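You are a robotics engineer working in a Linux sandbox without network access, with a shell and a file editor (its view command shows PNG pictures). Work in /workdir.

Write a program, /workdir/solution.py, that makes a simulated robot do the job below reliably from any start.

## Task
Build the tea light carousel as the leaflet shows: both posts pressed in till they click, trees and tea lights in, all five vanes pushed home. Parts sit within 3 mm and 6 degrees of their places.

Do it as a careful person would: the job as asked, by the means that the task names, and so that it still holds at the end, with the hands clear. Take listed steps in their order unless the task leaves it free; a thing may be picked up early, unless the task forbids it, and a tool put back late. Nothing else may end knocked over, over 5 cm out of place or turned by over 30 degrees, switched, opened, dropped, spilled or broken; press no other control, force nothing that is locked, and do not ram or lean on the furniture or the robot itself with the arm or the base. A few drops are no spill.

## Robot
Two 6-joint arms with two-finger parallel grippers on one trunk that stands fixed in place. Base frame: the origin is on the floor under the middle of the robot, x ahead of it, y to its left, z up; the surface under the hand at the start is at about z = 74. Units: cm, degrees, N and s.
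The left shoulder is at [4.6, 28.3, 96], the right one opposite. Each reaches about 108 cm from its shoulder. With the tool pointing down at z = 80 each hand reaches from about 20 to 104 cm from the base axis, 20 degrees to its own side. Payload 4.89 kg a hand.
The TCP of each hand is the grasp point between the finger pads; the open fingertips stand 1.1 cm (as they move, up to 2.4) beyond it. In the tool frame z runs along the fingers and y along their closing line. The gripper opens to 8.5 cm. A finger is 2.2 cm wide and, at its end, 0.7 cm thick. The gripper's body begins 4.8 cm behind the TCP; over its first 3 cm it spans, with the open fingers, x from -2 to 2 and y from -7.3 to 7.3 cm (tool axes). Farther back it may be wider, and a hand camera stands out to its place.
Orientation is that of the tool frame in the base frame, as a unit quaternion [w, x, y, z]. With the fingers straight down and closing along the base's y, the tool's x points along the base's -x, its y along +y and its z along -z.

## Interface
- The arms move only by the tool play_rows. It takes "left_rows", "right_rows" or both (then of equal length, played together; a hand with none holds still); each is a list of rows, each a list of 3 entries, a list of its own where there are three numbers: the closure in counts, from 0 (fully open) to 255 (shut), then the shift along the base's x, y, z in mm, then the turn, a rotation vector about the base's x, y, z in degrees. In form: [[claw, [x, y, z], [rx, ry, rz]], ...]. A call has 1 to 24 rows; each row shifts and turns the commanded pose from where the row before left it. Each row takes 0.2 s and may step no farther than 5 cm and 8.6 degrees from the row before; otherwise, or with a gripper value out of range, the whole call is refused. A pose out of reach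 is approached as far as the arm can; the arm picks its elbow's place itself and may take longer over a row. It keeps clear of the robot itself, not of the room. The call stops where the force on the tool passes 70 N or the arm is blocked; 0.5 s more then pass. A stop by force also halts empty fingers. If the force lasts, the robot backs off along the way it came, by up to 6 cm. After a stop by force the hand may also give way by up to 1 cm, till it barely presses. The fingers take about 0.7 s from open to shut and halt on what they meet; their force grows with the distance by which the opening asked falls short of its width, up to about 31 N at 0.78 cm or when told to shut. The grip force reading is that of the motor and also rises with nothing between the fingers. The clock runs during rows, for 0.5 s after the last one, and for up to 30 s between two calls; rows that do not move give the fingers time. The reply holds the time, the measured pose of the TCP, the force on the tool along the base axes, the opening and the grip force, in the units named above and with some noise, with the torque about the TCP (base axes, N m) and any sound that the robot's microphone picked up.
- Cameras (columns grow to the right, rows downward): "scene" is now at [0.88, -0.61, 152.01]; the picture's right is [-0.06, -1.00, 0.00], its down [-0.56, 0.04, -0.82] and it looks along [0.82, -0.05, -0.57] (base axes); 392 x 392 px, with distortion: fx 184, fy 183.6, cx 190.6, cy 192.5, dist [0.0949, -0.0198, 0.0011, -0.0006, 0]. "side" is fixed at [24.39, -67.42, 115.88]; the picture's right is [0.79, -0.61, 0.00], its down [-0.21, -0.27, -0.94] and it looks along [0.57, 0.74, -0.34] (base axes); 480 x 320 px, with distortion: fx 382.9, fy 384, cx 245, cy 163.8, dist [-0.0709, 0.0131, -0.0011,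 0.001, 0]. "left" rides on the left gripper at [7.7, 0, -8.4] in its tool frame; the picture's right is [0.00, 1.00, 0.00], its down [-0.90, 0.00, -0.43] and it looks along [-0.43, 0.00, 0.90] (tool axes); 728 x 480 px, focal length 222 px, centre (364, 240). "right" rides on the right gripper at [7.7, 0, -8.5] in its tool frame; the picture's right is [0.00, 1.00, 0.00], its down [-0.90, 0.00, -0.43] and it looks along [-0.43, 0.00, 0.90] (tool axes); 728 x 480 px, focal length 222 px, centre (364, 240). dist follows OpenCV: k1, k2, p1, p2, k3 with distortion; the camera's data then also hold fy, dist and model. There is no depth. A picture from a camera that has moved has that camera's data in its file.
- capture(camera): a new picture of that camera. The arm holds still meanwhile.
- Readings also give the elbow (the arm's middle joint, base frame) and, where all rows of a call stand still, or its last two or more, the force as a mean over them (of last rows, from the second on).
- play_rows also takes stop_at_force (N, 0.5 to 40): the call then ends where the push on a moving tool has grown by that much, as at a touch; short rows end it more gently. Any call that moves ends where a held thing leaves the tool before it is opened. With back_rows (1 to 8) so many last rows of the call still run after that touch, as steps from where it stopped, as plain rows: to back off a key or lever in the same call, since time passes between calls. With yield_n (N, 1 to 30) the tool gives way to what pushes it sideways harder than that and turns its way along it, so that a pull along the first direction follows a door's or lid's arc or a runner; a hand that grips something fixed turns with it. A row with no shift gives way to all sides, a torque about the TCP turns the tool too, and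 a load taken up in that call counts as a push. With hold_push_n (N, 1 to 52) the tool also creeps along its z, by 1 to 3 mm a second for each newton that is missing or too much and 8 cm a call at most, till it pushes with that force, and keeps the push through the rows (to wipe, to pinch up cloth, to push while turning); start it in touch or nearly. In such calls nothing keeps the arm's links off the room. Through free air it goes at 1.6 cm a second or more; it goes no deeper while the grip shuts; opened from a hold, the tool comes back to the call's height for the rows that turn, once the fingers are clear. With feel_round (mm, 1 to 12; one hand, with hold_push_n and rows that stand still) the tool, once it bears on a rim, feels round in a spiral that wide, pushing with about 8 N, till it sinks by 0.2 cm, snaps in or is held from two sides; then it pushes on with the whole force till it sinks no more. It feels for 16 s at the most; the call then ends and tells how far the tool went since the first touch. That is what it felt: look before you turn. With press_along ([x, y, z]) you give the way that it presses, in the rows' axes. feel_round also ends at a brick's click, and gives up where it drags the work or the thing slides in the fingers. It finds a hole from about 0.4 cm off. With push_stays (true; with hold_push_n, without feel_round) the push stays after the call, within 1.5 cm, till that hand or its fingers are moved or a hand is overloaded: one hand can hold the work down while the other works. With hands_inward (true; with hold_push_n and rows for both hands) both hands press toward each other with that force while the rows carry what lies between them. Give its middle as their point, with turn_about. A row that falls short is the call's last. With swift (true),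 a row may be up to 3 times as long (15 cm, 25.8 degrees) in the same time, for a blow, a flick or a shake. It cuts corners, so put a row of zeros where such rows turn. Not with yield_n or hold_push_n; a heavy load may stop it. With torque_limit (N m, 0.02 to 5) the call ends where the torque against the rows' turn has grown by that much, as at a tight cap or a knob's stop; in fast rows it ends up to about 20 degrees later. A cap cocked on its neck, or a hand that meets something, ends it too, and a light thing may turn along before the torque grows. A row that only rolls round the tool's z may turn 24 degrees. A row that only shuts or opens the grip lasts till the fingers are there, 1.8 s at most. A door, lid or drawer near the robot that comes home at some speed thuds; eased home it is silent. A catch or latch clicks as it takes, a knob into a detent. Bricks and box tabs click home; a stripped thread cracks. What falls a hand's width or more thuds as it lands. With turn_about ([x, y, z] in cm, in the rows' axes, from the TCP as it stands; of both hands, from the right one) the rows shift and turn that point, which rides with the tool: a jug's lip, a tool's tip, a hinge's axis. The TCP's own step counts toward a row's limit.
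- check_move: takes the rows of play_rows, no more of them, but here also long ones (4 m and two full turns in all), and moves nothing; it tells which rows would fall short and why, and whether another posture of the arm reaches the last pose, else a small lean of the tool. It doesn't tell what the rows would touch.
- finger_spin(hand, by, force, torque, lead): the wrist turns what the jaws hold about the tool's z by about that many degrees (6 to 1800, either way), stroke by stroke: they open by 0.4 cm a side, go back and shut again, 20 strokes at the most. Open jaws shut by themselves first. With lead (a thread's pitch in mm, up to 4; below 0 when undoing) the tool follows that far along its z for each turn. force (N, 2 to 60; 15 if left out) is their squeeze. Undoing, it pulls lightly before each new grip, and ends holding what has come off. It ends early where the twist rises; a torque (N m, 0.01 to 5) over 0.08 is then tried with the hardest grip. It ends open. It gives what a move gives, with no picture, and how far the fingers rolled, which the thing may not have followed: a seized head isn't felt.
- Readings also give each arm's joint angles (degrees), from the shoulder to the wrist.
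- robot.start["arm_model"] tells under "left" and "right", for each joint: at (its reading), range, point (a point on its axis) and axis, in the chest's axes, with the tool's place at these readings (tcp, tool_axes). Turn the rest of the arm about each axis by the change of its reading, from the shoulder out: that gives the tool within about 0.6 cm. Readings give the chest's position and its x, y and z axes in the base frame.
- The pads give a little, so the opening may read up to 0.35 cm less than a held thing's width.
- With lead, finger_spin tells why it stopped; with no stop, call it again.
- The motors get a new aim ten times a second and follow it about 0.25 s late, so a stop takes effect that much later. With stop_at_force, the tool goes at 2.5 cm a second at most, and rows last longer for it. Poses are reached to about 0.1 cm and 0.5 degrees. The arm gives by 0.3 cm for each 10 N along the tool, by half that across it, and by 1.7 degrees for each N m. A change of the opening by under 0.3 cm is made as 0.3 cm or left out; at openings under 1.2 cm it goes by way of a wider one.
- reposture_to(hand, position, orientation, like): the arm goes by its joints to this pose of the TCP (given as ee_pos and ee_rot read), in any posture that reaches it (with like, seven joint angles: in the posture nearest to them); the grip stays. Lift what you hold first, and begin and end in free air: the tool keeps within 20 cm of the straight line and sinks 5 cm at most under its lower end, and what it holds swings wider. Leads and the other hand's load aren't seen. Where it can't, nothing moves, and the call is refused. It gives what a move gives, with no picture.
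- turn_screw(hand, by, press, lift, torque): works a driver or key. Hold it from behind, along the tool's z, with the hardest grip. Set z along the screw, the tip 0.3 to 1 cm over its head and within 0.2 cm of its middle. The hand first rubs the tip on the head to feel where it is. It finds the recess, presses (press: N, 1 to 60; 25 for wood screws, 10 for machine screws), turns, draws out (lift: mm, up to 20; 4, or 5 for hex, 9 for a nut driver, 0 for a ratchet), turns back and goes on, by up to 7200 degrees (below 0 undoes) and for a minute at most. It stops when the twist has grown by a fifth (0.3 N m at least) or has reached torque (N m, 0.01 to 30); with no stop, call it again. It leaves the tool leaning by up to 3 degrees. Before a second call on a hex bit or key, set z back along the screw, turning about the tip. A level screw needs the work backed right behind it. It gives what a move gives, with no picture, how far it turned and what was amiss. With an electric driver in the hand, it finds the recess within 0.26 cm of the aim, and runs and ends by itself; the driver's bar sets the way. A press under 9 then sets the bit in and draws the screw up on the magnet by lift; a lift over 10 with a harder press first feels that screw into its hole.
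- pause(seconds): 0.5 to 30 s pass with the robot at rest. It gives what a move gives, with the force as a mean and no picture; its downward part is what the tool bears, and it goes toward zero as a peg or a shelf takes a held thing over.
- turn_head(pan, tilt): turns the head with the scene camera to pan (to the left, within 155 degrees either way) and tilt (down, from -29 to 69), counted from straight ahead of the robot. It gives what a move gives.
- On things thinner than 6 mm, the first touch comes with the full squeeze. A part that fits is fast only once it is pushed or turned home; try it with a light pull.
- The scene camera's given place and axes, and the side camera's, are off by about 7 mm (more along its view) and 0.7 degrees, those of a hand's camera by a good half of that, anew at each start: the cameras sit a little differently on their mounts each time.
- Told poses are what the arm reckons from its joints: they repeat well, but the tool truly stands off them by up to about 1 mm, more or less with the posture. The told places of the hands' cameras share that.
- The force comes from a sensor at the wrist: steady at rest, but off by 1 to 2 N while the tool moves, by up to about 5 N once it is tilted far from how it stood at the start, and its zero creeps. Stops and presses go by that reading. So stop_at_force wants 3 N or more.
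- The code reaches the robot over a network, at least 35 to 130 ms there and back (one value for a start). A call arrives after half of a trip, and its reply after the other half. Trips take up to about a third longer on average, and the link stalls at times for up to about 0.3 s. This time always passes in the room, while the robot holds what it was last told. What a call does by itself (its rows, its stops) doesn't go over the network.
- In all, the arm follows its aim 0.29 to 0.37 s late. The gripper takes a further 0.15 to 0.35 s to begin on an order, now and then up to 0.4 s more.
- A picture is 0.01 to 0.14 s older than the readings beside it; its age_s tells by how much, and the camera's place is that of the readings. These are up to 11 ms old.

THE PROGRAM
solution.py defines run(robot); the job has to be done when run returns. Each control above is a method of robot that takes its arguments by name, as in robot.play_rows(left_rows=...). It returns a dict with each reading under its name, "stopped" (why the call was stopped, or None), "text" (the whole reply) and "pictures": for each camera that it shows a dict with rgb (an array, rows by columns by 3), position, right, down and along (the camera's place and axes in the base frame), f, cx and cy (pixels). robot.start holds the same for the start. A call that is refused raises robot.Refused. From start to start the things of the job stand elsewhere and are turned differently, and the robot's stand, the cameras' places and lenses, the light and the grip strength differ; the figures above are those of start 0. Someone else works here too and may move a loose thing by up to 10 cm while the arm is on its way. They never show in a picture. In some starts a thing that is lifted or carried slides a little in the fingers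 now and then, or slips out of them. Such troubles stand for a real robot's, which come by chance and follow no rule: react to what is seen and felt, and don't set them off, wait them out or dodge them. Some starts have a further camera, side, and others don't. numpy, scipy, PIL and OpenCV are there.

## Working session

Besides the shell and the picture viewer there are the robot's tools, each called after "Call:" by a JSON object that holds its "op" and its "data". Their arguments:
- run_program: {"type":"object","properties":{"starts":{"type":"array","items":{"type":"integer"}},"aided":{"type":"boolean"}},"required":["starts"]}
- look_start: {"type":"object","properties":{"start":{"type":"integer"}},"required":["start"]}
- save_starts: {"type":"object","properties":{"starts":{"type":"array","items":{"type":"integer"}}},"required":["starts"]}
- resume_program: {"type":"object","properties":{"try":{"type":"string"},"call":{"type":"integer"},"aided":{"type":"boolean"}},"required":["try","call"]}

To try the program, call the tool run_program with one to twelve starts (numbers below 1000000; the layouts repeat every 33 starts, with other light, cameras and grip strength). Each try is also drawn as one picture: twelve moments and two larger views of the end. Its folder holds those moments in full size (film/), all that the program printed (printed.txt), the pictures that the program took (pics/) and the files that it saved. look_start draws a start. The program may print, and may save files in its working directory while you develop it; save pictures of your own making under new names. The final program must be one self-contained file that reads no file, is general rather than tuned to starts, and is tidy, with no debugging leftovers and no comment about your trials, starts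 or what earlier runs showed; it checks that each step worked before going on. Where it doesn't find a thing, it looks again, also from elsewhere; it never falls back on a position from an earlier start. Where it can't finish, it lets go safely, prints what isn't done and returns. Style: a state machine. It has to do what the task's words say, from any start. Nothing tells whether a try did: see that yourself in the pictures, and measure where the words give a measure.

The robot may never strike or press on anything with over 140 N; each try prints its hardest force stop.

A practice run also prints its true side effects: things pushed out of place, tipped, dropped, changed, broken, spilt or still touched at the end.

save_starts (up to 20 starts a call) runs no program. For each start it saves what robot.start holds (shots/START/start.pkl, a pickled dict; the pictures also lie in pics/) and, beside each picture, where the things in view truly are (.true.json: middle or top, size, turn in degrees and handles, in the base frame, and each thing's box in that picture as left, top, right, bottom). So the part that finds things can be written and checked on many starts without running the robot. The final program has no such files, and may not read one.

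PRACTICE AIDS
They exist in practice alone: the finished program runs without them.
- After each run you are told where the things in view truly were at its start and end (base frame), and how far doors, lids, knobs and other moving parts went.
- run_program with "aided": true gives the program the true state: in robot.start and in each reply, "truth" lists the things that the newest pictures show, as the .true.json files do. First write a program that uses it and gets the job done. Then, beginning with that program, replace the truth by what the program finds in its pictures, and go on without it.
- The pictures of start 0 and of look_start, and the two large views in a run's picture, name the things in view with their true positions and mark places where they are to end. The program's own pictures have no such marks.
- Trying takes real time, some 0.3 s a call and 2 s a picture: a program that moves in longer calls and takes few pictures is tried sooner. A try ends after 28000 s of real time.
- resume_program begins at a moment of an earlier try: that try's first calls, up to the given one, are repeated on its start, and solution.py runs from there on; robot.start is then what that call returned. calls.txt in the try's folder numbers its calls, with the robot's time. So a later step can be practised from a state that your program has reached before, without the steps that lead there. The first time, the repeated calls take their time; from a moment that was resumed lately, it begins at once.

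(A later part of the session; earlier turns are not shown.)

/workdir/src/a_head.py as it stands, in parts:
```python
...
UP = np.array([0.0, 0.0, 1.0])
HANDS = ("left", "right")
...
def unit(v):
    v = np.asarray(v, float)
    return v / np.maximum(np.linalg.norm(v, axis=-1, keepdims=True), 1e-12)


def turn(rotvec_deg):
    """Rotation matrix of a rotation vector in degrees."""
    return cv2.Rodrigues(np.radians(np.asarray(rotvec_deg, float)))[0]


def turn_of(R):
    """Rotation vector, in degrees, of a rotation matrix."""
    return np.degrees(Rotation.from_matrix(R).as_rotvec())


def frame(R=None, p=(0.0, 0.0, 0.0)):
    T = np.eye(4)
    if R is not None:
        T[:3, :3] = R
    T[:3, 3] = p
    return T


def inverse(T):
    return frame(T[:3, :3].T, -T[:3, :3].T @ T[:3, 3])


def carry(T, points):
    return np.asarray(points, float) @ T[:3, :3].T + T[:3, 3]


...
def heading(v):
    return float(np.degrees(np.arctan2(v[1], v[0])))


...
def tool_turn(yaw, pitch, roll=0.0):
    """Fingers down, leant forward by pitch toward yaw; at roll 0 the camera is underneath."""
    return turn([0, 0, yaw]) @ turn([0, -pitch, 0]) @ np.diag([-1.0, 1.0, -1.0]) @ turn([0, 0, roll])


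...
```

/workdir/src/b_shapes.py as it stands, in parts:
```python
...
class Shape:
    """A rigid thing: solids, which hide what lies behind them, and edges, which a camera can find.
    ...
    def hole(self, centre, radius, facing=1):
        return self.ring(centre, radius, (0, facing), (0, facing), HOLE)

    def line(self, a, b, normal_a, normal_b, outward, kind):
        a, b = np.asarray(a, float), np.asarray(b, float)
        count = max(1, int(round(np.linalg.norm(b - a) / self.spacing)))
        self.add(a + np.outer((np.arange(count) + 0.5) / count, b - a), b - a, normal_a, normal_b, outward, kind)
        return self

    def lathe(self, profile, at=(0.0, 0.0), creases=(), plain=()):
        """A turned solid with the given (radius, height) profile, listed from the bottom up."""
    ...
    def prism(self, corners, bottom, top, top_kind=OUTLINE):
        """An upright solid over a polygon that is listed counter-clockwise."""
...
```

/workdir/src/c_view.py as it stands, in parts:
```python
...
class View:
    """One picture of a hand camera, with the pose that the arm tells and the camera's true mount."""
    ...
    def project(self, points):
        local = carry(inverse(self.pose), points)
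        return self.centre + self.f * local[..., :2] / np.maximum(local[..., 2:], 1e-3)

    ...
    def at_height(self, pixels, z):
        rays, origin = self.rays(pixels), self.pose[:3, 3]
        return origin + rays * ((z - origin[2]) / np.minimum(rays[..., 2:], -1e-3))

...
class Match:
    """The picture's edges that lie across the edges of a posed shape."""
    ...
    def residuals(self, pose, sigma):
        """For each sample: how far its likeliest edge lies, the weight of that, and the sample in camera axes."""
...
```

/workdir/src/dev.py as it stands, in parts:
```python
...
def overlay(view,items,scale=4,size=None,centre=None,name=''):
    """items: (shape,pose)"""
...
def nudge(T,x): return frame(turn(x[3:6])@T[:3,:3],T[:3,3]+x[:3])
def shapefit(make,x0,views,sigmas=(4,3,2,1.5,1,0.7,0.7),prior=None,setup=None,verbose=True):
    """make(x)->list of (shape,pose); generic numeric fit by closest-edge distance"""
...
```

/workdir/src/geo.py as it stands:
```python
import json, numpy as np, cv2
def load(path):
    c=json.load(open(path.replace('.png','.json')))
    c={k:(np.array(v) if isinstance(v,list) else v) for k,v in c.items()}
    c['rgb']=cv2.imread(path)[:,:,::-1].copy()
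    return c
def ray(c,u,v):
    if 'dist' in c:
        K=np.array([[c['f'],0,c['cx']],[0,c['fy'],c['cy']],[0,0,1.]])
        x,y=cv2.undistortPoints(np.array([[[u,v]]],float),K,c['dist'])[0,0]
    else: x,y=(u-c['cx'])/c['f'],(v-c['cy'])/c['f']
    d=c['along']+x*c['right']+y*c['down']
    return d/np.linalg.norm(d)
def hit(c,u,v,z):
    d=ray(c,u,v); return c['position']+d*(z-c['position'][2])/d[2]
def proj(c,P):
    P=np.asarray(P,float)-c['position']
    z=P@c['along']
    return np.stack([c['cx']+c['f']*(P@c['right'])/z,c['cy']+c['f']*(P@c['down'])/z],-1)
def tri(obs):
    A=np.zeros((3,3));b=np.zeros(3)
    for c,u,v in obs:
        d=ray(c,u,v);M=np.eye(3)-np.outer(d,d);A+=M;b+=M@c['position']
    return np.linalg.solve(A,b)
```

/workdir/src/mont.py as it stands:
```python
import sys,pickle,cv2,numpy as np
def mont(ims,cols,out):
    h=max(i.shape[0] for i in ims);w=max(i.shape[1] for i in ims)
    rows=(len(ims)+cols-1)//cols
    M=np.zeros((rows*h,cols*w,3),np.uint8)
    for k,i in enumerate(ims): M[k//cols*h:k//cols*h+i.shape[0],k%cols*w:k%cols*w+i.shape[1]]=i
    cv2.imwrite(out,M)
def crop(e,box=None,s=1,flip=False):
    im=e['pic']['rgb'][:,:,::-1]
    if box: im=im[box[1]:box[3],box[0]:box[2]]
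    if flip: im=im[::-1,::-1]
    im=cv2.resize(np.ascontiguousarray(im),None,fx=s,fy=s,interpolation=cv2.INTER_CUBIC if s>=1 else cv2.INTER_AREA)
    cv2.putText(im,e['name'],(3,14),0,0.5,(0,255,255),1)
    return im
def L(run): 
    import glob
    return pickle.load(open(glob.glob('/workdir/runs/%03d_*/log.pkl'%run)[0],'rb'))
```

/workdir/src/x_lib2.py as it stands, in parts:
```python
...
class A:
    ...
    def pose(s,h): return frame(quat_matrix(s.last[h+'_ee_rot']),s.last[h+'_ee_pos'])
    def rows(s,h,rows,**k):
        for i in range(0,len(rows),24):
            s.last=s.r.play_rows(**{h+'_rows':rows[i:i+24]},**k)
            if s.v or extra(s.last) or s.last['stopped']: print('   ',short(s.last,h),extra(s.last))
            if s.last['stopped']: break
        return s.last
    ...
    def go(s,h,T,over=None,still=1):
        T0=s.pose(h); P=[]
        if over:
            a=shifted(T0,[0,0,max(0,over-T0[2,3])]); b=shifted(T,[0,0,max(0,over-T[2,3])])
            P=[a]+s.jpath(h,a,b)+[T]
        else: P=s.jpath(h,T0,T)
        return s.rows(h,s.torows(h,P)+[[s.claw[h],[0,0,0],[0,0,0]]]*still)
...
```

View /workdir/v/a.png

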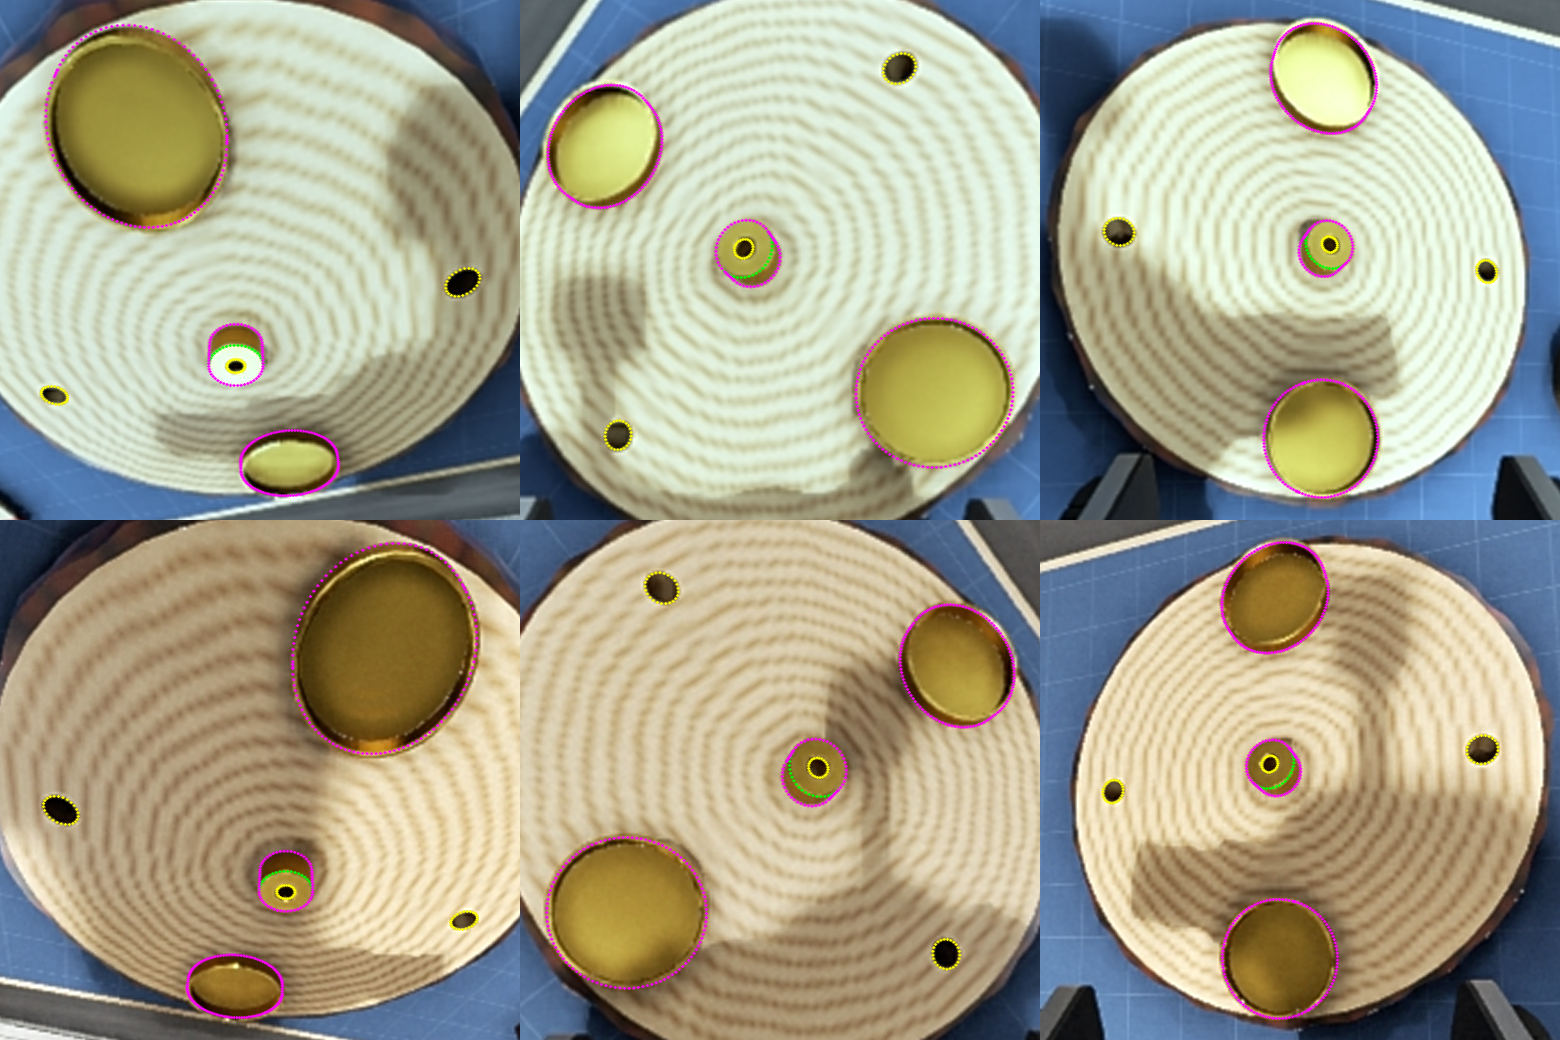

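```bash
cd /workdir; cat > src/t_cal.py <<'EOF'
exec(open('/workdir/src/dev.py').read())
l=L(6)
eyes={h:Eye() for h in HANDS}
def base(g):
    zt,py,pr,zb,br,hr=g
    s=Shape(0.08)
    for y in(-py,py): s.hole((0,y,zt),pr)
    s.lathe([(br,zt),(br,zb)],creases=(1,)); s.hole((0,0,zb),hr)
    return s
g0=[1.9,7.2,.48,2.9,.89,.3]
ims=[]
for h,m0 in (('left',[-0.106,0.144,-0.94,-0.131,-0.302,-0.295]),('right',[0.234,-0.172,0.219,0.002,0.192,0.348])):
    vs=[View(e['pic'],eyes[h],8.5) for e in l if e['name'].startswith('cal'+h[0])]
    def setup(x): eyes[h].mount=frame(turn(x[3:6]),x[:3])
    def make(x): return [(base(x[12:]),nudge(frame(None,[83.9,0,74.9]),x[6:12]))]
    x0=np.r_[m0,np.zeros(6),g0]
    pr=np.r_[[.5]*3,[.5]*3,[.3]*3,[.01,.01,.5],[.3,.3,.1,.001,.1,.1]]
    x=shapefit(make,x0,vs,sigmas=(3,2,1.5,1,1,0.7),prior=pr,setup=setup)
    print(h,x[:6].round(3),x[6:12].round(3),x[12:].round(3))
    sh,T=make(x)[0]
    for v in vs:
        m=Match(sh,T,v,3); g,w,_,_=m.residuals(T,1.0); o=[]
        for c in ([0,-7.2],[0,0],[0,7.2]):
            s=(np.linalg.norm(m.points[:,:2]-c,axis=1)<1)&(m.kinds==HOLE)
            A=np.column_stack([m.across[s],np.ones(s.sum())])*np.sqrt(w[s,None]); b=g[s]*np.sqrt(w[s]); z=np.linalg.lstsq(A,b,rcond=None)[0]
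            o+=[z.round(2),'%.2f'%np.sqrt(np.mean((A@z-b)**2))]
        print(*o)
    ims+=[overlay(vs[i],make(x),10,(400,400),vs[i].project(carry(T,c))) for i,c in ((1,[0,0,2.5]),(6,[0,7.2,1.9]),(2,[-6.9,1.5,2.3]),(10,[6.9,0,2.3]))]
mont(ims,4,'v/a.png')
EOF
time python3 src/t_cal.py
```

```text
3 rms 1.085 inl 0.87
2 rms 1.012 inl 0.87
1.5 rms 0.451 inl 0.86
1 rms 0.433 inl 0.86
1 rms 0.446 inl 0.86
0.7 rms 0.431 inl 0.84
left [-0.136  0.156 -0.982 -0.134 -0.186 -0.417] [ 0.022  0.006  0.042  0.011 -0.004  0.172] [1.942 7.214 0.483 2.923 0.892 0.297]
[0.18 0.22 0.13] 0.04 [-0.36  0.08 -0.1 ] 0.17 [-0.49  0.47  0.06] 0.07
[ 0.06 -0.03  0.18] 0.06 [0.02 0.07 0.28] 0.12 [ 0.12  0.15 -0.01] 0.05
[-0.49 -0.07  0.14] 0.06 [-0.13  0.06  0.18] 0.14 [ 0.12 -0.29 -0.06] 0.11
[-0.21  0.42 -0.17] 0.07 [ 0.14  0.43 -0.01] 0.12 [0.05 0.19 0.11] 0.06
[-0.22 -0.5   0.31] 0.09 [-0.38 -0.2   0.03] 0.06 [-0.29 -0.   -0.33] 0.12
[ 0.18  0.01 -0.02] 0.08 [ 0.28 -0.19 -0.09] 0.10 [-0.03 -0.17 -0.01] 0.09
[ 0.04 -0.04 -0.  ] 0.04 [ 0.48  0.04 -0.11] 0.17 [ 0.05  0.31 -0.02] 0.09
[-0.64  0.08  0.16] 0.04 [-0.36  0.04  0.08] 0.15 [-0.48  0.18  0.08] 0.07
[ 0.36 -0.24  0.28] 0.07 [ 0.1  -0.08  0.18] 0.12 [ 0.18 -0.03 -0.04] 0.08
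[ 0.19 -0.44  0.24] 0.09 [ 0.38 -0.11 -0.09] 0.13 [ 0.53 -0.58 -0.26] 0.10
[-0.03 -0.16  0.22] 0.09 [ 0.35  0.37 -0.11] 0.10 [-0.22  0.2  -0.18] 0.07
[ 0.21 -0.1   0.18] 0.05 [ 0.09 -0.11 -0.1 ] 0.05 [ 0.08  0.23 -0.06] 0.10
3 rms 1.318 inl 0.88
2 rms 1.013 inl 0.88
1.5 rms 0.834 inl 0.88
1 rms 0.669 inl 0.87
1 rms 0.623 inl 0.87
0.7 rms 0.601 inl 0.86
right [ 0.262 -0.156  0.182  0.006  0.127  0.298] [-0.056  0.099 -0.014 -0.001 -0.003  0.292] [1.886 7.188 0.492 2.848 0.89  0.305]
[0.06 0.61 0.08] 0.09 [-0.21  0.37 -0.07] 0.20 [-0.02  0.74  0.06] 0.05
[ 0.02  0.01 -0.03] 0.07 [-0.05  0.25  0.09] 0.15 [0.13 0.05 0.08] 0.06
[ 0.09  0.31 -0.06] 0.09 [-0.08  0.23  0.18] 0.27 [ 0.02 -0.01  0.09] 0.10
[-0.24 -0.18  0.1 ] 0.09 [-0.11 -0.04  0.08] 0.07 [-0.22 -0.44 -0.08] 0.09
[ 0.15 -0.22 -0.35] 0.09 [ 0.04 -0.12  0.15] 0.16 [-0.03  0.05  0.14] 0.06
[-0.23 -0.11  0.12] 0.06 [ 0.04  0.03 -0.19] 0.07 [-0.01 -0.24 -0.06] 0.06
[-0.15 -0.27  0.11] 0.06 [-0.2  -0.02 -0.17] 0.14 [-0.05 -0.1  -0.03] 0.08
[ 0.09 -0.15  0.17] 0.04 [ 0.31 -0.32  0.25] 0.36 [ 0.02 -0.14  0.06] 0.09
[-0.19  0.07  0.09] 0.08 [-0.16  0.23  0.33] 0.35 [-0.05  0.11  0.17] 0.06
[ 0.12  0.1  -0.19] 0.08 [ 0.17 -0.01 -0.07] 0.12 [ 0.   -0.05  0.09] 0.07
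[-0.02 -0.03 -0.06] 0.09 [ 0.3   0.05 -0.05] 0.19 [ 0.21 -0.09  0.12] 0.09
[-0.07  0.06 -0.03] 0.08 [-0.02 -0.11 -0.17] 0.11 [0.01 0.05 0.12] 0.06
real	0m4.917s
user	0m5.474s
sys	0m0.325s
```

View /workdir/v/a.png

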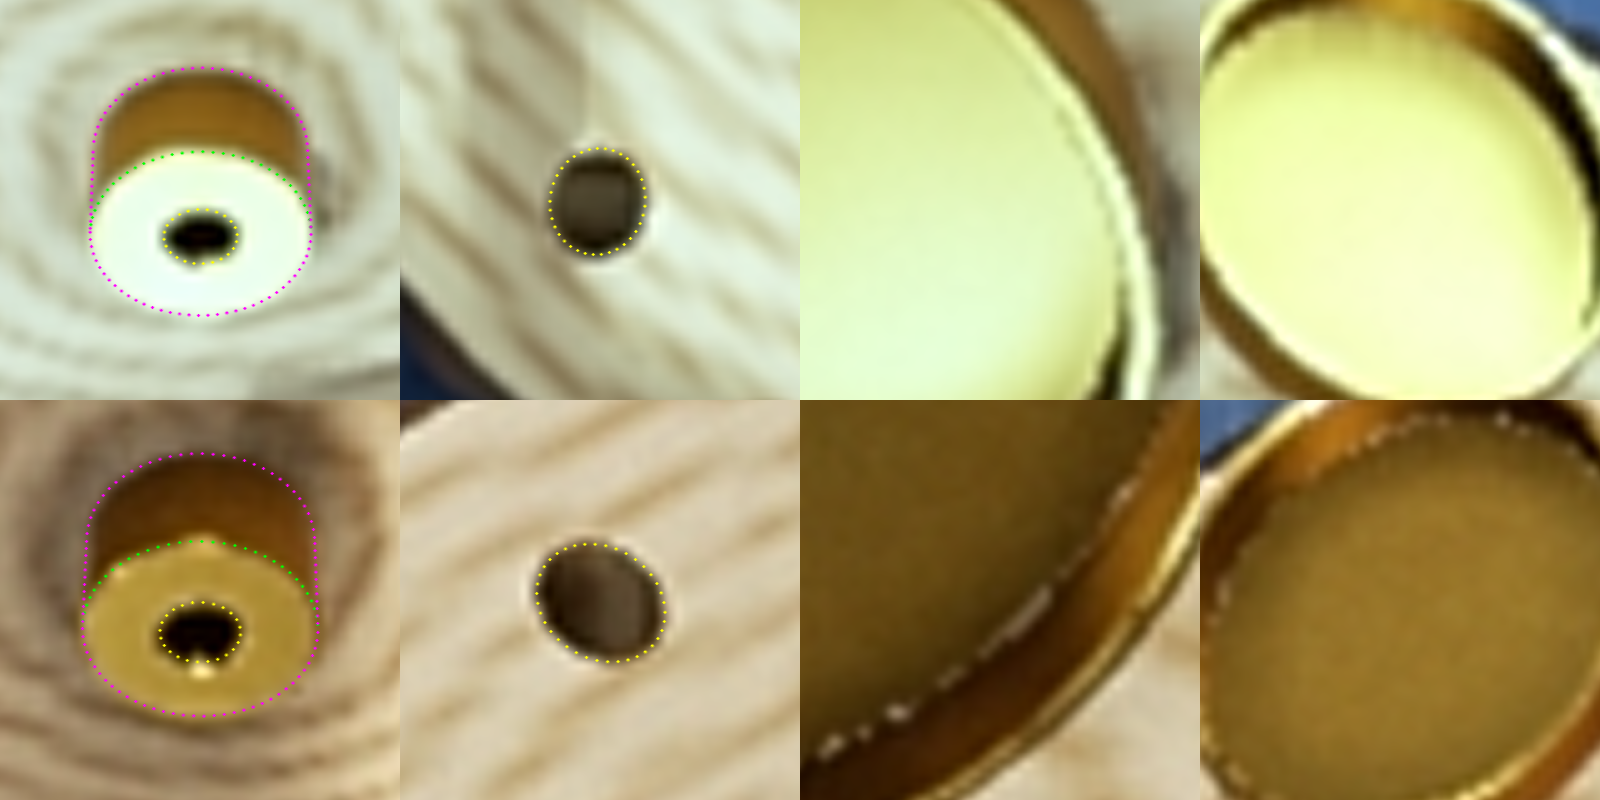

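```bash
cd /workdir; cat >> src/dev.py <<'EOF'
EYES0={h:Eye() for h in HANDS}
for h,m in (('left',[-0.136,0.156,-0.982,-0.134,-0.186,-0.417]),('right',[0.262,-0.156,0.182,0.006,0.127,0.298])): EYES0[h].mount=frame(turn(m[3:]),m[:3])
def views0(*runs): return {e['name']:View(e['pic'],EYES0[e['hand']],e['read'][e['hand']+'_width']) for r in runs for e in L(r)}
EOF
cat > src/t_geo.py <<'EOF'
exec(open('/workdir/src/dev.py').read())
V=views0(5,6); ims=[]
np.set_printoptions(suppress=True,linewidth=200)
def do(name,mk,T0,g0,vn,ppr,gpr=0.1,show=None,sig=(4,3,2,1.5,1,1,0.7,0.7)):
    def make(x): return [(mk(x[6:]),nudge(T0,x[:6]))]
    vs=[V[n] for n in vn]
    x=shapefit(make,np.r_[np.zeros(6),g0],vs,sigmas=sig,prior=np.r_[ppr,np.ones(len(g0))*gpr],verbose=False)
    T=make(x)[0][1]
    print(name,T[:3,3].round(2),'axis',T[:3,2].round(3),'yaw %.1f'%heading(T[:3,0]),x[6:].round(3))
    for n in show or vn[:2]: ims.append(overlay(V[n],make(x),None,(400,400),name=n))
    return x
def tt(g):
    R,th,br,bt,bh,hy,hr,c=g
    s=Shape(0.12).lathe([(R,0),(R,th-c),(R-c,th),(br,th),(br,bt)],creases=(3,4))
    s.hole((0,0,bt),bh); s.hole((hy,0,th),hr); s.hole((-hy,0,th),hr); return s
do('turntable',tt,frame(turn([-13,0,0])@turn([0,0,100]),[73.7,25.75,75.8]),[4.1,.8,1.0,2.3,.5,2.9,.38,.08],['turn0','turn1','tree0','call5','call6','call8'],[.3,.3,.3,5,5,5],sig=(6,5,4,3,2,1.5,1,1,.7,.7))
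def hub(g):
    R,H,c,zs,w,t,a=g
    s=Shape(0.12).lathe([(R-c,0),(R,c),(R,H-c),(R-c,H)])
    for k in range(5):
        Q=turn([0,0,72*k]); Rr=turn([a,0,0])
        for (u0,v0),(u1,v1),o in (((-w,t),(w,t),(0,-1)),((-w,-t),(w,-t),(0,1)),((w,-t),(w,t),(-1,0)),((-w,-t),(-w,t),(1,0))):
            n=12 if o[0]==0 else 3; f=(np.arange(n)+.5)/n
            p=np.column_stack([0*f,u0+(u1-u0)*f,v0+(v1-v0)*f])@Rr.T; p[:,0]=np.sqrt(R*R-p[:,1]**2); nn=unit(p*[1,1,0])
            tg=np.tile(Rr@[0,u1-u0,v1-v0],(n,1)); tg[:,0]=-tg[:,1]*p[:,1]/p[:,0]
            s.add((p+[0,0,zs])@Q.T,tg@Q.T,nn@Q.T,nn@Q.T,Q@Rr@[0,*o],HOLE)
    return s
do('hub',hub,frame(turn([0,0,-176]),[79.6,-14.5,74.9]),[2.55,2,.1,1,.7,.17,30],['hub0','hub1','light','vane1','calr1','calr2','calr4','calr6'],[.3,.3,.1,.1,.1,5],np.array([.1,.1,.05,.1,.1,.1,3]))
def light(g): return Shape(0.12).lathe([(g[0],0),(g[1],g[2])],creases=(1,))
do('light',light,frame(None,[68.4,-19,74.9]),[1.88,1.9,1.6],['light','calr9','calr8','calr0','calr6'],[.3,.3,.1,.1,.1,.1])
def vane(g):
    tw,tl,sw,wx,ww,ew,Lx,red,th=g
    half=[(0,tw-.15),(.2,tw),(tl,tw),(tl,sw-.25),(tl+.25,sw),(wx,ww),(Lx-.25,ew),(Lx,ew-.2)]
    s=Shape(0.12).prism([(x,-y) for x,y in half]+half[::-1],-th,th); s.line((red,-1.5,th),(red,1.5,th),UP,UP,(1,0,0),PAINT); return s
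do('vane',vane,frame(None,[74.6,-31.5,75.75]),[.65,1.6,1.3,5.2,1.8,1.7,8.2,6.8,.15],['vane1','vane0','light'],[.3,.3,.1,.1,.1,.1],0.2)
def tree(g):
    return Shape(0.1).lathe([(g[0],0),(g[0],g[1]),(g[2],g[1]),(g[2],g[3]),(g[4],g[5]),(g[6],g[7]),(g[8],g[9]),(g[10],g[11]),(g[12],g[13]),(0.03,g[14])])
do('tree',tree,frame(None,[82,16.9,74.9]),[.33,.8,1.08,1.5,.8,1.9,.92,2.1,.6,3.3,.65,3.5,.45,4.2,5.15],['tree0','turn0','turn1','posts','call6','call5'],[.3,.3,.05,.1,.1,.1],show=['tree0','turn0'])
def post(g):
    return Shape(0.12).lathe([(g[0],1.2),(g[0],g[1]),(g[2],g[3]),(g[4],g[5]),(g[4],g[6]),(g[7],g[6]+.1),(g[7],g[8]),(g[9],g[8]),(g[9],g[10]),(.25,g[11])])
do('post',post,frame(None,[90.4,19,74.95]),[.88,2.2,.6,2.6,.75,3,11.3,.85,12.3,.45,13.1,13.4],['posts','tree0','turn0','call6','call8','call10'],[.3,.3,.05,.1,.1,.1],0.2,show=['posts','tree0'])
mont(ims,4,'v/a.png')
EOF
time python3 src/t_geo.py
```

```text
turntable [73.65 25.8  75.86] axis [0.015 0.219 0.976] yaw 99.4 [4.186 0.761 1.074 2.249 0.494 2.913 0.387 0.058]
hub [ 79.6  -14.42  74.74] axis [-0.005  0.     1.   ] yaw -175.8 [ 2.62   1.992  0.088  1.007  0.622  0.161 28.947]
light [ 68.35 -18.96  74.34] axis [0.004 0.005 1.   ] yaw -0.0 [1.292 1.897 1.976]
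vane [ 74.57 -31.41  75.61] axis [-0.002  0.001  1.   ] yaw -0.1 [0.598 1.448 1.168 4.417 1.777 1.727 8.133 6.546 0.169]
tree [81.94 16.91 74.91] axis [-0.001 -0.002  1.   ] yaw -0.0 [0.354 0.714 1.083 1.631 0.805 1.906 0.947 2.075 0.779 3.053 0.668 3.377 0.575 3.933 5.193]
post [90.27 19.02 75.13] axis [-0.006  0.004  1.   ] yaw 0.0 [ 0.859  2.099  0.722  2.293  0.668  3.7   11.709  0.72  12.134  0.501 13.284 13.502]
real	0m8.413s
user	0m11.237s
sys	0m0.512s
```

View /workdir/v/a.png

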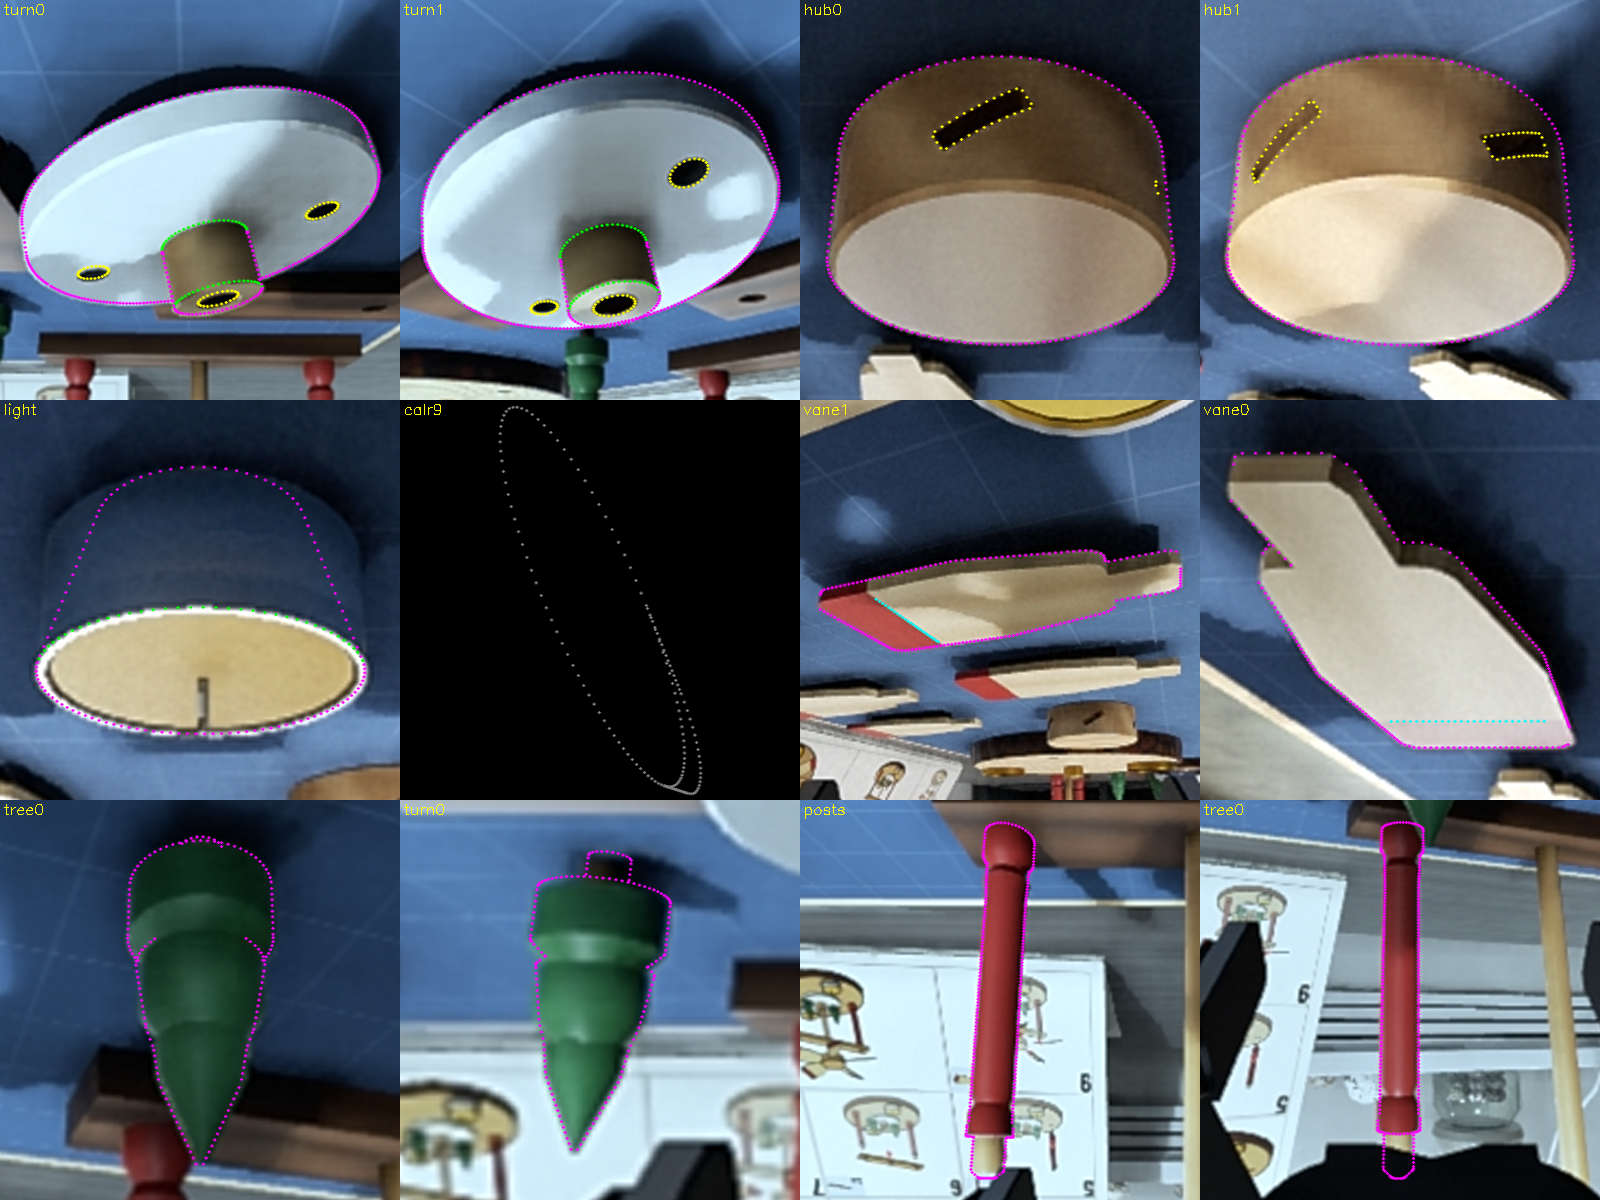

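```bash
cd /workdir; cat > src/x4.py <<'EOF'
def run(robot):
    a=A(robot)
    h='right'
    a.go(h,frame(tool_turn(20,35),[80,-5,92]),still=3)
    a.last=robot.pause(seconds=1)
    T0=a.pose(h); cum=np.zeros(6)
    def show(tag):
        T=a.pose(h); print(tag,cum.round(2),'err',((T[:3,3]-T0[:3,3])*10-cum[:3]).round(1),(turn_of(T[:3,:3]@T0[:3,:3].T)-cum[3:]).round(2),a.last['right_joint angles'])
    Z=[0,[0,0,0],[0,0,0]]
    for i in range(8):
        d=np.array([.25,.25,.25]); cum[:3]+=d
        a.rows(h,[[0,[-5,5,5],[0,0,0]],Z,[0,list(d-[-5,5,5]),[0,0,0]],Z]); show('big')
    for i in range(6):
        d=np.array([.25,0,0]); cum[:3]+=d
        a.rows(h,[[0,list(d),[0,0,0]],Z]); show('x')
    for i in range(6):
        d=np.array([0,.25,0]); cum[:3]+=d
        a.rows(h,[[0,list(d),[0,0,0]],Z]); show('y')
    for i in range(6):
        d=np.array([0,0,.25]); cum[:3]+=d
        a.rows(h,[[0,list(d),[0,0,0]],Z]); show('z')
    for i in range(5):
        d=np.array([0,.15,0]); cum[3:]+=d
        a.rows(h,[[0,[0,0,0],list(d)],Z]); show('ry')
    for i in range(5):
        d=np.array([0,.15,0]); cum[3:]+=d
        a.rows(h,[[0,[0,0,0],[0,3,0]],Z,[0,[0,0,0],list(d-[0,3,0])],Z]); show('RY')
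EOF
cat src/a_head.py src/x_lib2.py src/x4.py > solution.py
```

```text
(no output)
```

Call:
{"op": "run_program", "data": {"starts": [0], "aided": true}}

```text
start 0: the program ran to its end; ended at 50 s after 38 calls; force stops 0; side effects: none; picture: runs/007_start0/film.png
truly, at the start (base frame, cm): carousel turntable middle [73.7, 25.9, 76.5], turned 100.0 degrees; wooden tree middle [78.0, 34.0, 77.5], turned 178.0 degrees; beeswax tea light middle [68.4, -19.0, 75.7], turned -90.0 degrees; wooden tree middle [82.0, 16.9, 77.5], turned 5.0 degrees; beeswax tea light middle [75.2, -38.1, 75.4], turned 61.0 degrees; carousel bridge middle [64.9, -6.7, 75.4], turned -107.0 degrees; carousel spindle middle [90.4, 26.0, 82.4], turned -90.0 degrees; carousel hub middle [79.6, -14.5, 75.9], turned -176.0 degrees; carousel vane middle [89.7, -17.5, 75.7], turned 0.0 degrees; carousel vane middle [89.7, -24.5, 75.7], turned 0.0 degrees; carousel vane middle [89.7, -31.5, 75.7], turned 0.0 degrees; carousel vane middle [78.7, -24.5, 75.7], turned 0.0 degrees; carousel vane middle [78.7, -31.5, 75.7], turned 0.0 degrees; carousel post middle [90.4, 33.0, 81.7], turned -90.0 degrees; carousel post middle [90.4, 19.0, 81.7], turned -90.0 degrees; carousel project board middle [80.4, 0.0, 75.1], turned -90.0 degrees
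truly, at the end (base frame, cm): carousel turntable middle [73.7, 25.9, 76.5], turned 100.0 degrees; wooden tree middle [78.0, 34.0, 77.5], turned 178.0 degrees; beeswax tea light middle [68.4, -19.0, 75.7], turned -90.0 degrees; wooden tree middle [82.0, 16.9, 77.5], turned 5.0 degrees; beeswax tea light middle [75.2, -38.1, 75.4], turned 61.0 degrees; carousel bridge middle [64.9, -6.7, 75.4], turned -107.0 degrees; carousel spindle middle [90.4, 26.0, 82.4], turned -90.0 degrees; carousel hub middle [79.6, -14.5, 75.9], turned -176.0 degrees; carousel vane middle [89.7, -17.5, 75.7], turned 0.0 degrees; carousel vane middle [89.7, -24.5, 75.7], turned 0.0 degrees; carousel vane middle [89.7, -31.5, 75.7], turned 0.0 degrees; carousel vane middle [78.7, -24.5, 75.7], turned 0.0 degrees; carousel vane middle [78.7, -31.5, 75.7], turned 0.0 degrees; carousel post middle [90.4, 33.0, 81.7], turned -90.0 degrees; carousel post middle [90.4, 19.0, 81.7], turned -90.0 degrees; carousel base middle [83.9, 0.0, 76.4], turned -90.0 degrees
[-0.7 -0.7  0.1] [0. 0. 0.] [16.7, 40.1, 0.0, 84.5, 159.8, 88.1, -2.5]
y [3.5  2.25 2.   0.   0.   0.  ] err [-0.7 -1.   0.1] [0. 0. 0.] [16.7, 40.1, 0.0, 84.5, 159.8, 88.1, -2.5]
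y [3.5 2.5 2.  0.  0.  0. ] err [-0.6 -0.1 -0.1] [0. 0. 0.] [16.8, 40.2, 0.0, 84.4, 159.7, 88.1, -2.4]
y [3.5  2.75 2.   0.   0.   0.  ] err [-0.6 -0.3  0. ] [0. 0. 0.] [16.8, 40.2, 0.0, 84.4, 159.7, 88.1, -2.4]
y [3.5 3.  2.  0.  0.  0. ] err [-0.6 -0.6 -0.1] [0. 0. 0.] [16.8, 40.2, 0.0, 84.4, 159.7, 88.1, -2.4]
y [3.5  3.25 2.   0.   0.   0.  ] err [-0.6 -0.8 -0.1] [0. 0. 0.] [16.8, 40.2, 0.0, 84.4, 159.7, 88.1, -2.4]
y [3.5 3.5 2.  0.  0.  0. ] err [-0.6 -1.1 -0.1] [0. 0. 0.] [16.8, 40.2, 0.0, 84.4, 159.7, 88.1, -2.4]
z [3.5  3.5  2.25 0.   0.   0.  ] err [-0.6 -1.1 -0.3] [0. 0. 0.] [16.8, 40.2, 0.0, 84.4, 159.7, 88.1, -2.4]
z [3.5 3.5 2.5 0.  0.  0. ] err [-0.6 -1.1 -0.5] [0. 0. 0.] [16.8, 40.2, 0.0, 84.4, 159.7, 88.1, -2.4]
z [3.5  3.5  2.75 0.   0.   0.  ] err [-0.6 -1.1 -0.8] [0. 0. 0.] [16.8, 40.2, 0.0, 84.4, 159.7, 88.1, -2.4]
z [3.5 3.5 3.  0.  0.  0. ] err [-0.6 -1.1 -1.1] [0. 0. 0.] [16.8, 40.2, 0.0, 84.4, 159.7, 88.1, -2.4]
z [3.5  3.5  3.25 0.   0.   0.  ] err [-0.7 -0.1 -0.1] [0. 0. 0.] [16.9, 40.2, 0.0, 84.2, 159.6, 88.2, -2.4]
z [3.5 3.5 3.5 0.  0.  0. ] err [-0.7 -0.1 -0.4] [0. 0. 0.] [16.9, 40.2, 0.0, 84.2, 159.6, 88.2, -2.4]
ry [3.5  3.5  3.5  0.   0.15 0.  ] err [-0.7 -0.1 -0.4] [ 0.   -0.15  0.  ] [16.9, 40.2, 0.0, 84.2, 159.6, 88.2, -2.4]
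ry [3.5 3.5 3.5 0.  0.3 0. ] err [-0.7 -0.1 -0.4] [-0.07  0.28 -0.1 ] [16.8, 40.2, 0.0, 83.9, 158.8, 88.0, -2.3]
ry [3.5  3.5  3.5  0.   0.45 0.  ] err [-0.7 -0.1 -0.4] [-0.07  0.13 -0.1 ] [16.8, 40.2, 0.0, 84.0, 158.8, 88.0, -2.3]
ry [3.5 3.5 3.5 0.  0.6 0. ] err [-0.7 -0.1 -0.4] [-0.07 -0.02 -0.1 ] [16.8, 40.2, 0.0, 84.0, 158.8, 88.0, -2.3]
ry [3.5  3.5  3.5  0.   0.75 0.  ] err [-0.6 -0.1 -0.3] [0.03 0.32 0.09] [16.8, 40.1, 0.0, 83.6, 158.0, 87.8, -2.2]
RY [3.5 3.5 3.5 0.  0.9 0. ] err [-0.4 -0.8  0.1] [-0.31  0.26 -0.03] [16.8, 40.1, 0.0, 83.5, 157.6, 88.1, -2.4]
RY [3.5  3.5  3.5  0.   1.05 0.  ] err [-0.4 -0.6 -0.4] [-0.42  0.09 -0.06] [16.8, 40.2, 0.0, 83.4, 157.5, 88.2, -2.4]
RY [3.5 3.5 3.5 0.  1.2 0. ] err [-0.3 -0.7 -0.2] [-0.47  0.19 -0.07] [16.8, 40.2, 0.0, 83.3, 157.2, 88.1, -2.3]
RY [3.5  3.5  3.5  0.   1.35 0.  ] err [-0.4 -0.6 -0.4] [-0.48  0.15 -0.06] [16.8, 40.2, 0.0, 83.2, 157.0, 88.2, -2.3]
RY [3.5 3.5 3.5 0.  1.5 0. ] err [-0.2 -0.7 -0.4] [-0.04  0.19 -0.03] [16.7, 40.1, 0.0, 83.2, 156.9, 87.6, -2.2]
```

```bash
cd /workdir; cat runs/007*/printed.txt | head -16
```

```text
big [0.25 0.25 0.25 0.   0.   0.  ] err [-0.1 -0.1  0.8] [0. 0. 0.] [16.7, 39.9, 0.0, 85.1, 160.2, 88.0, -2.5]
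big [0.5 0.5 0.5 0.  0.  0. ] err [-0.2  0.1  0.2] [0. 0. 0.] [16.7, 40.0, 0.0, 85.0, 160.2, 88.1, -2.5]
big [0.75 0.75 0.75 0.   0.   0.  ] err [-0.   0.2  0.3] [0. 0. 0.] [16.7, 40.0, 0.0, 84.9, 160.1, 88.1, -2.5]
big [1. 1. 1. 0. 0. 0.] err [-0.2 -0.4 -0.1] [0. 0. 0.] [16.7, 40.0, 0.0, 84.9, 160.1, 88.1, -2.5]
big [1.25 1.25 1.25 0.   0.   0.  ] err [-0.  -0.1  0.3] [0. 0. 0.] [16.7, 40.0, 0.0, 84.8, 160.0, 88.1, -2.5]
big [1.5 1.5 1.5 0.  0.  0. ] err [-0.3 -0.5  0.1] [0. 0. 0.] [16.7, 40.0, 0.0, 84.8, 160.0, 88.1, -2.5]
big [1.75 1.75 1.75 0.   0.   0.  ] err [ 0.1 -0.1  0.4] [0. 0. 0.] [16.8, 40.0, 0.0, 84.6, 159.8, 88.1, -2.5]
big [2. 2. 2. 0. 0. 0.] err [-0.1 -0.2 -0.1] [0. 0. 0.] [16.8, 40.1, 0.0, 84.6, 159.9, 88.1, -2.4]
x [2.25 2.   2.   0.   0.   0.  ] err [-0.4 -0.6  0.1] [0. 0. 0.] [16.7, 40.0, 0.0, 84.7, 159.9, 88.1, -2.5]
x [2.5 2.  2.  0.  0.  0. ] err [ 0.3 -0.7  0.1] [0. 0. 0.] [16.7, 40.1, 0.0, 84.5, 159.8, 88.1, -2.5]
x [2.75 2.   2.   0.   0.   0.  ] err [ 0.1 -0.7  0.1] [0. 0. 0.] [16.7, 40.1, 0.0, 84.5, 159.8, 88.1, -2.5]
x [3. 2. 2. 0. 0. 0.] err [-0.2 -0.7  0.1] [0. 0. 0.] [16.7, 40.1, 0.0, 84.5, 159.8, 88.1, -2.5]
x [3.25 2.   2.   0.   0.   0.  ] err [-0.4 -0.7  0.1] [0. 0. 0.] [16.7, 40.1, 0.0, 84.5, 159.8, 88.1, -2.5]
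x [3.5 2.  2.  0.  0.  0. ] err [-0.7 -0.7  0.1] [0. 0. 0.] [16.7, 40.1, 0.0, 84.5, 159.8, 88.1, -2.5]
y [3.5  2.25 2.   0.   0.   0.  ] err [-0.7 -1.   0.1] [0. 0. 0.] [16.7, 40.1, 0.0, 84.5, 159.8, 88.1, -2.5]
y [3.5 2.5 2.  0.  0.  0. ] err [-0.6 -0.1 -0.1] [0. 0. 0.] [16.8, 40.2, 0.0, 84.4, 159.7, 88.1, -2.4]
```

```bash
cd /workdir; cat > src/t1.py <<'EOF'
exec(open('/workdir/src/dev.py').read())
np.set_printoptions(suppress=True,linewidth=200)
for e in L(6)[::2]:
    h=e['hand'];r=e['read'];q=r[h+'_ee_rot']
    T=frame(Rotation.from_quat([*q[1:],q[0]]).as_matrix(),r[h+'_ee_pos']); v=View(e['pic'],EYES0[h],8)
    M=inverse(T)@v.told; print(e['name'],M[:3,3].round(3),turn_of(M[:3,:3]@(turn([0,-25.5,0])@turn([0,0,90])).T).round(2))
V=views0(5,6)
# room landmarks
v=V['grip0']
for n,(u,w) in dict(shelf_front_foot=(88/1.3+164,200/1.3),shelf_far=(262/1.3+164,232/1.3),table_edge=(110/1.3+164,340/1.3)).items(): print(n,v.at_height([u,w],74).round(1))
import geo
c=geo.load('shots/0/pics/000_right.png')
for n,(u,w,z) in dict(table_right_corner=(275/2.5,421/2.5,74),table_far=(900/2.5,1008/2.5,74)).items(): print(n,geo.hit(c,u,w,z).round(1))
ims=[]
for s in (0,7,5,11):
    ims.append(cv2.resize(cv2.imread(f'shots/{s}/pics/000_right.png'),None,fx=1,fy=1))
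    import json; j=json.load(open(f'shots/{s}/pics/000_right.json')); print(s,j['position'])
mont(ims,2,'v/a.png')
EOF
python3 src/t1.py
```

```text
calr0 [ 7.689  0.044 -8.372] [-0.05 -0.17 -0.06]
calr2 [ 7.737  0.062 -8.405] [ 0.01 -0.12 -0.01]
calr4 [ 7.728  0.041 -8.401] [ 0.01 -0.13 -0.05]
calr6 [ 7.654 -0.086 -8.374] [-0.11  0.15  0.  ]
calr9 [ 7.746  0.046 -8.385] [ 0.03 -0.2  -0.02]
calr11 [ 7.586 -0.028 -8.392] [0.02 0.19 0.04]
call0 [ 7.738 -0.07  -8.358] [-0.09 -0.13 -0.05]
call2 [ 7.763 -0.043 -8.389] [-0.02 -0.11  0.13]
call4 [ 7.699 -0.066 -8.372] [-0.12 -0.05  0.06]
call6 [ 7.66   0.013 -8.397] [ 0.07  0.1  -0.01]
call9 [ 7.708 -0.034 -8.366] [-0.07 -0.07 -0.01]
call11 [ 7.625  0.032 -8.39 ] [0.01 0.11 0.09]
grip0 [ 7.614 -0.065 -8.393] [-0.01  0.07 -0.05]
gripc255 [ 7.644 -0.083 -8.406] [ 0.01  0.06 -0.05]
grip2 [ 7.627 -0.101 -8.442] [-0.1  0.1 -0.1]
shelf_front_foot [61.7 73.4 74. ]
shelf_far [120.6  77.7  74. ]
table_edge [61.6 29.7 74. ]
table_right_corner [ 60.9 -71.5  74. ]
table_far [129.9 -29.   74. ]
0 [55.56, -27.82, 113.9]
7 [56.29, -22.73, 109.13]
5 [55.08, -30.94, 109.02]
11 [52.29, -19.05, 107.5]
```

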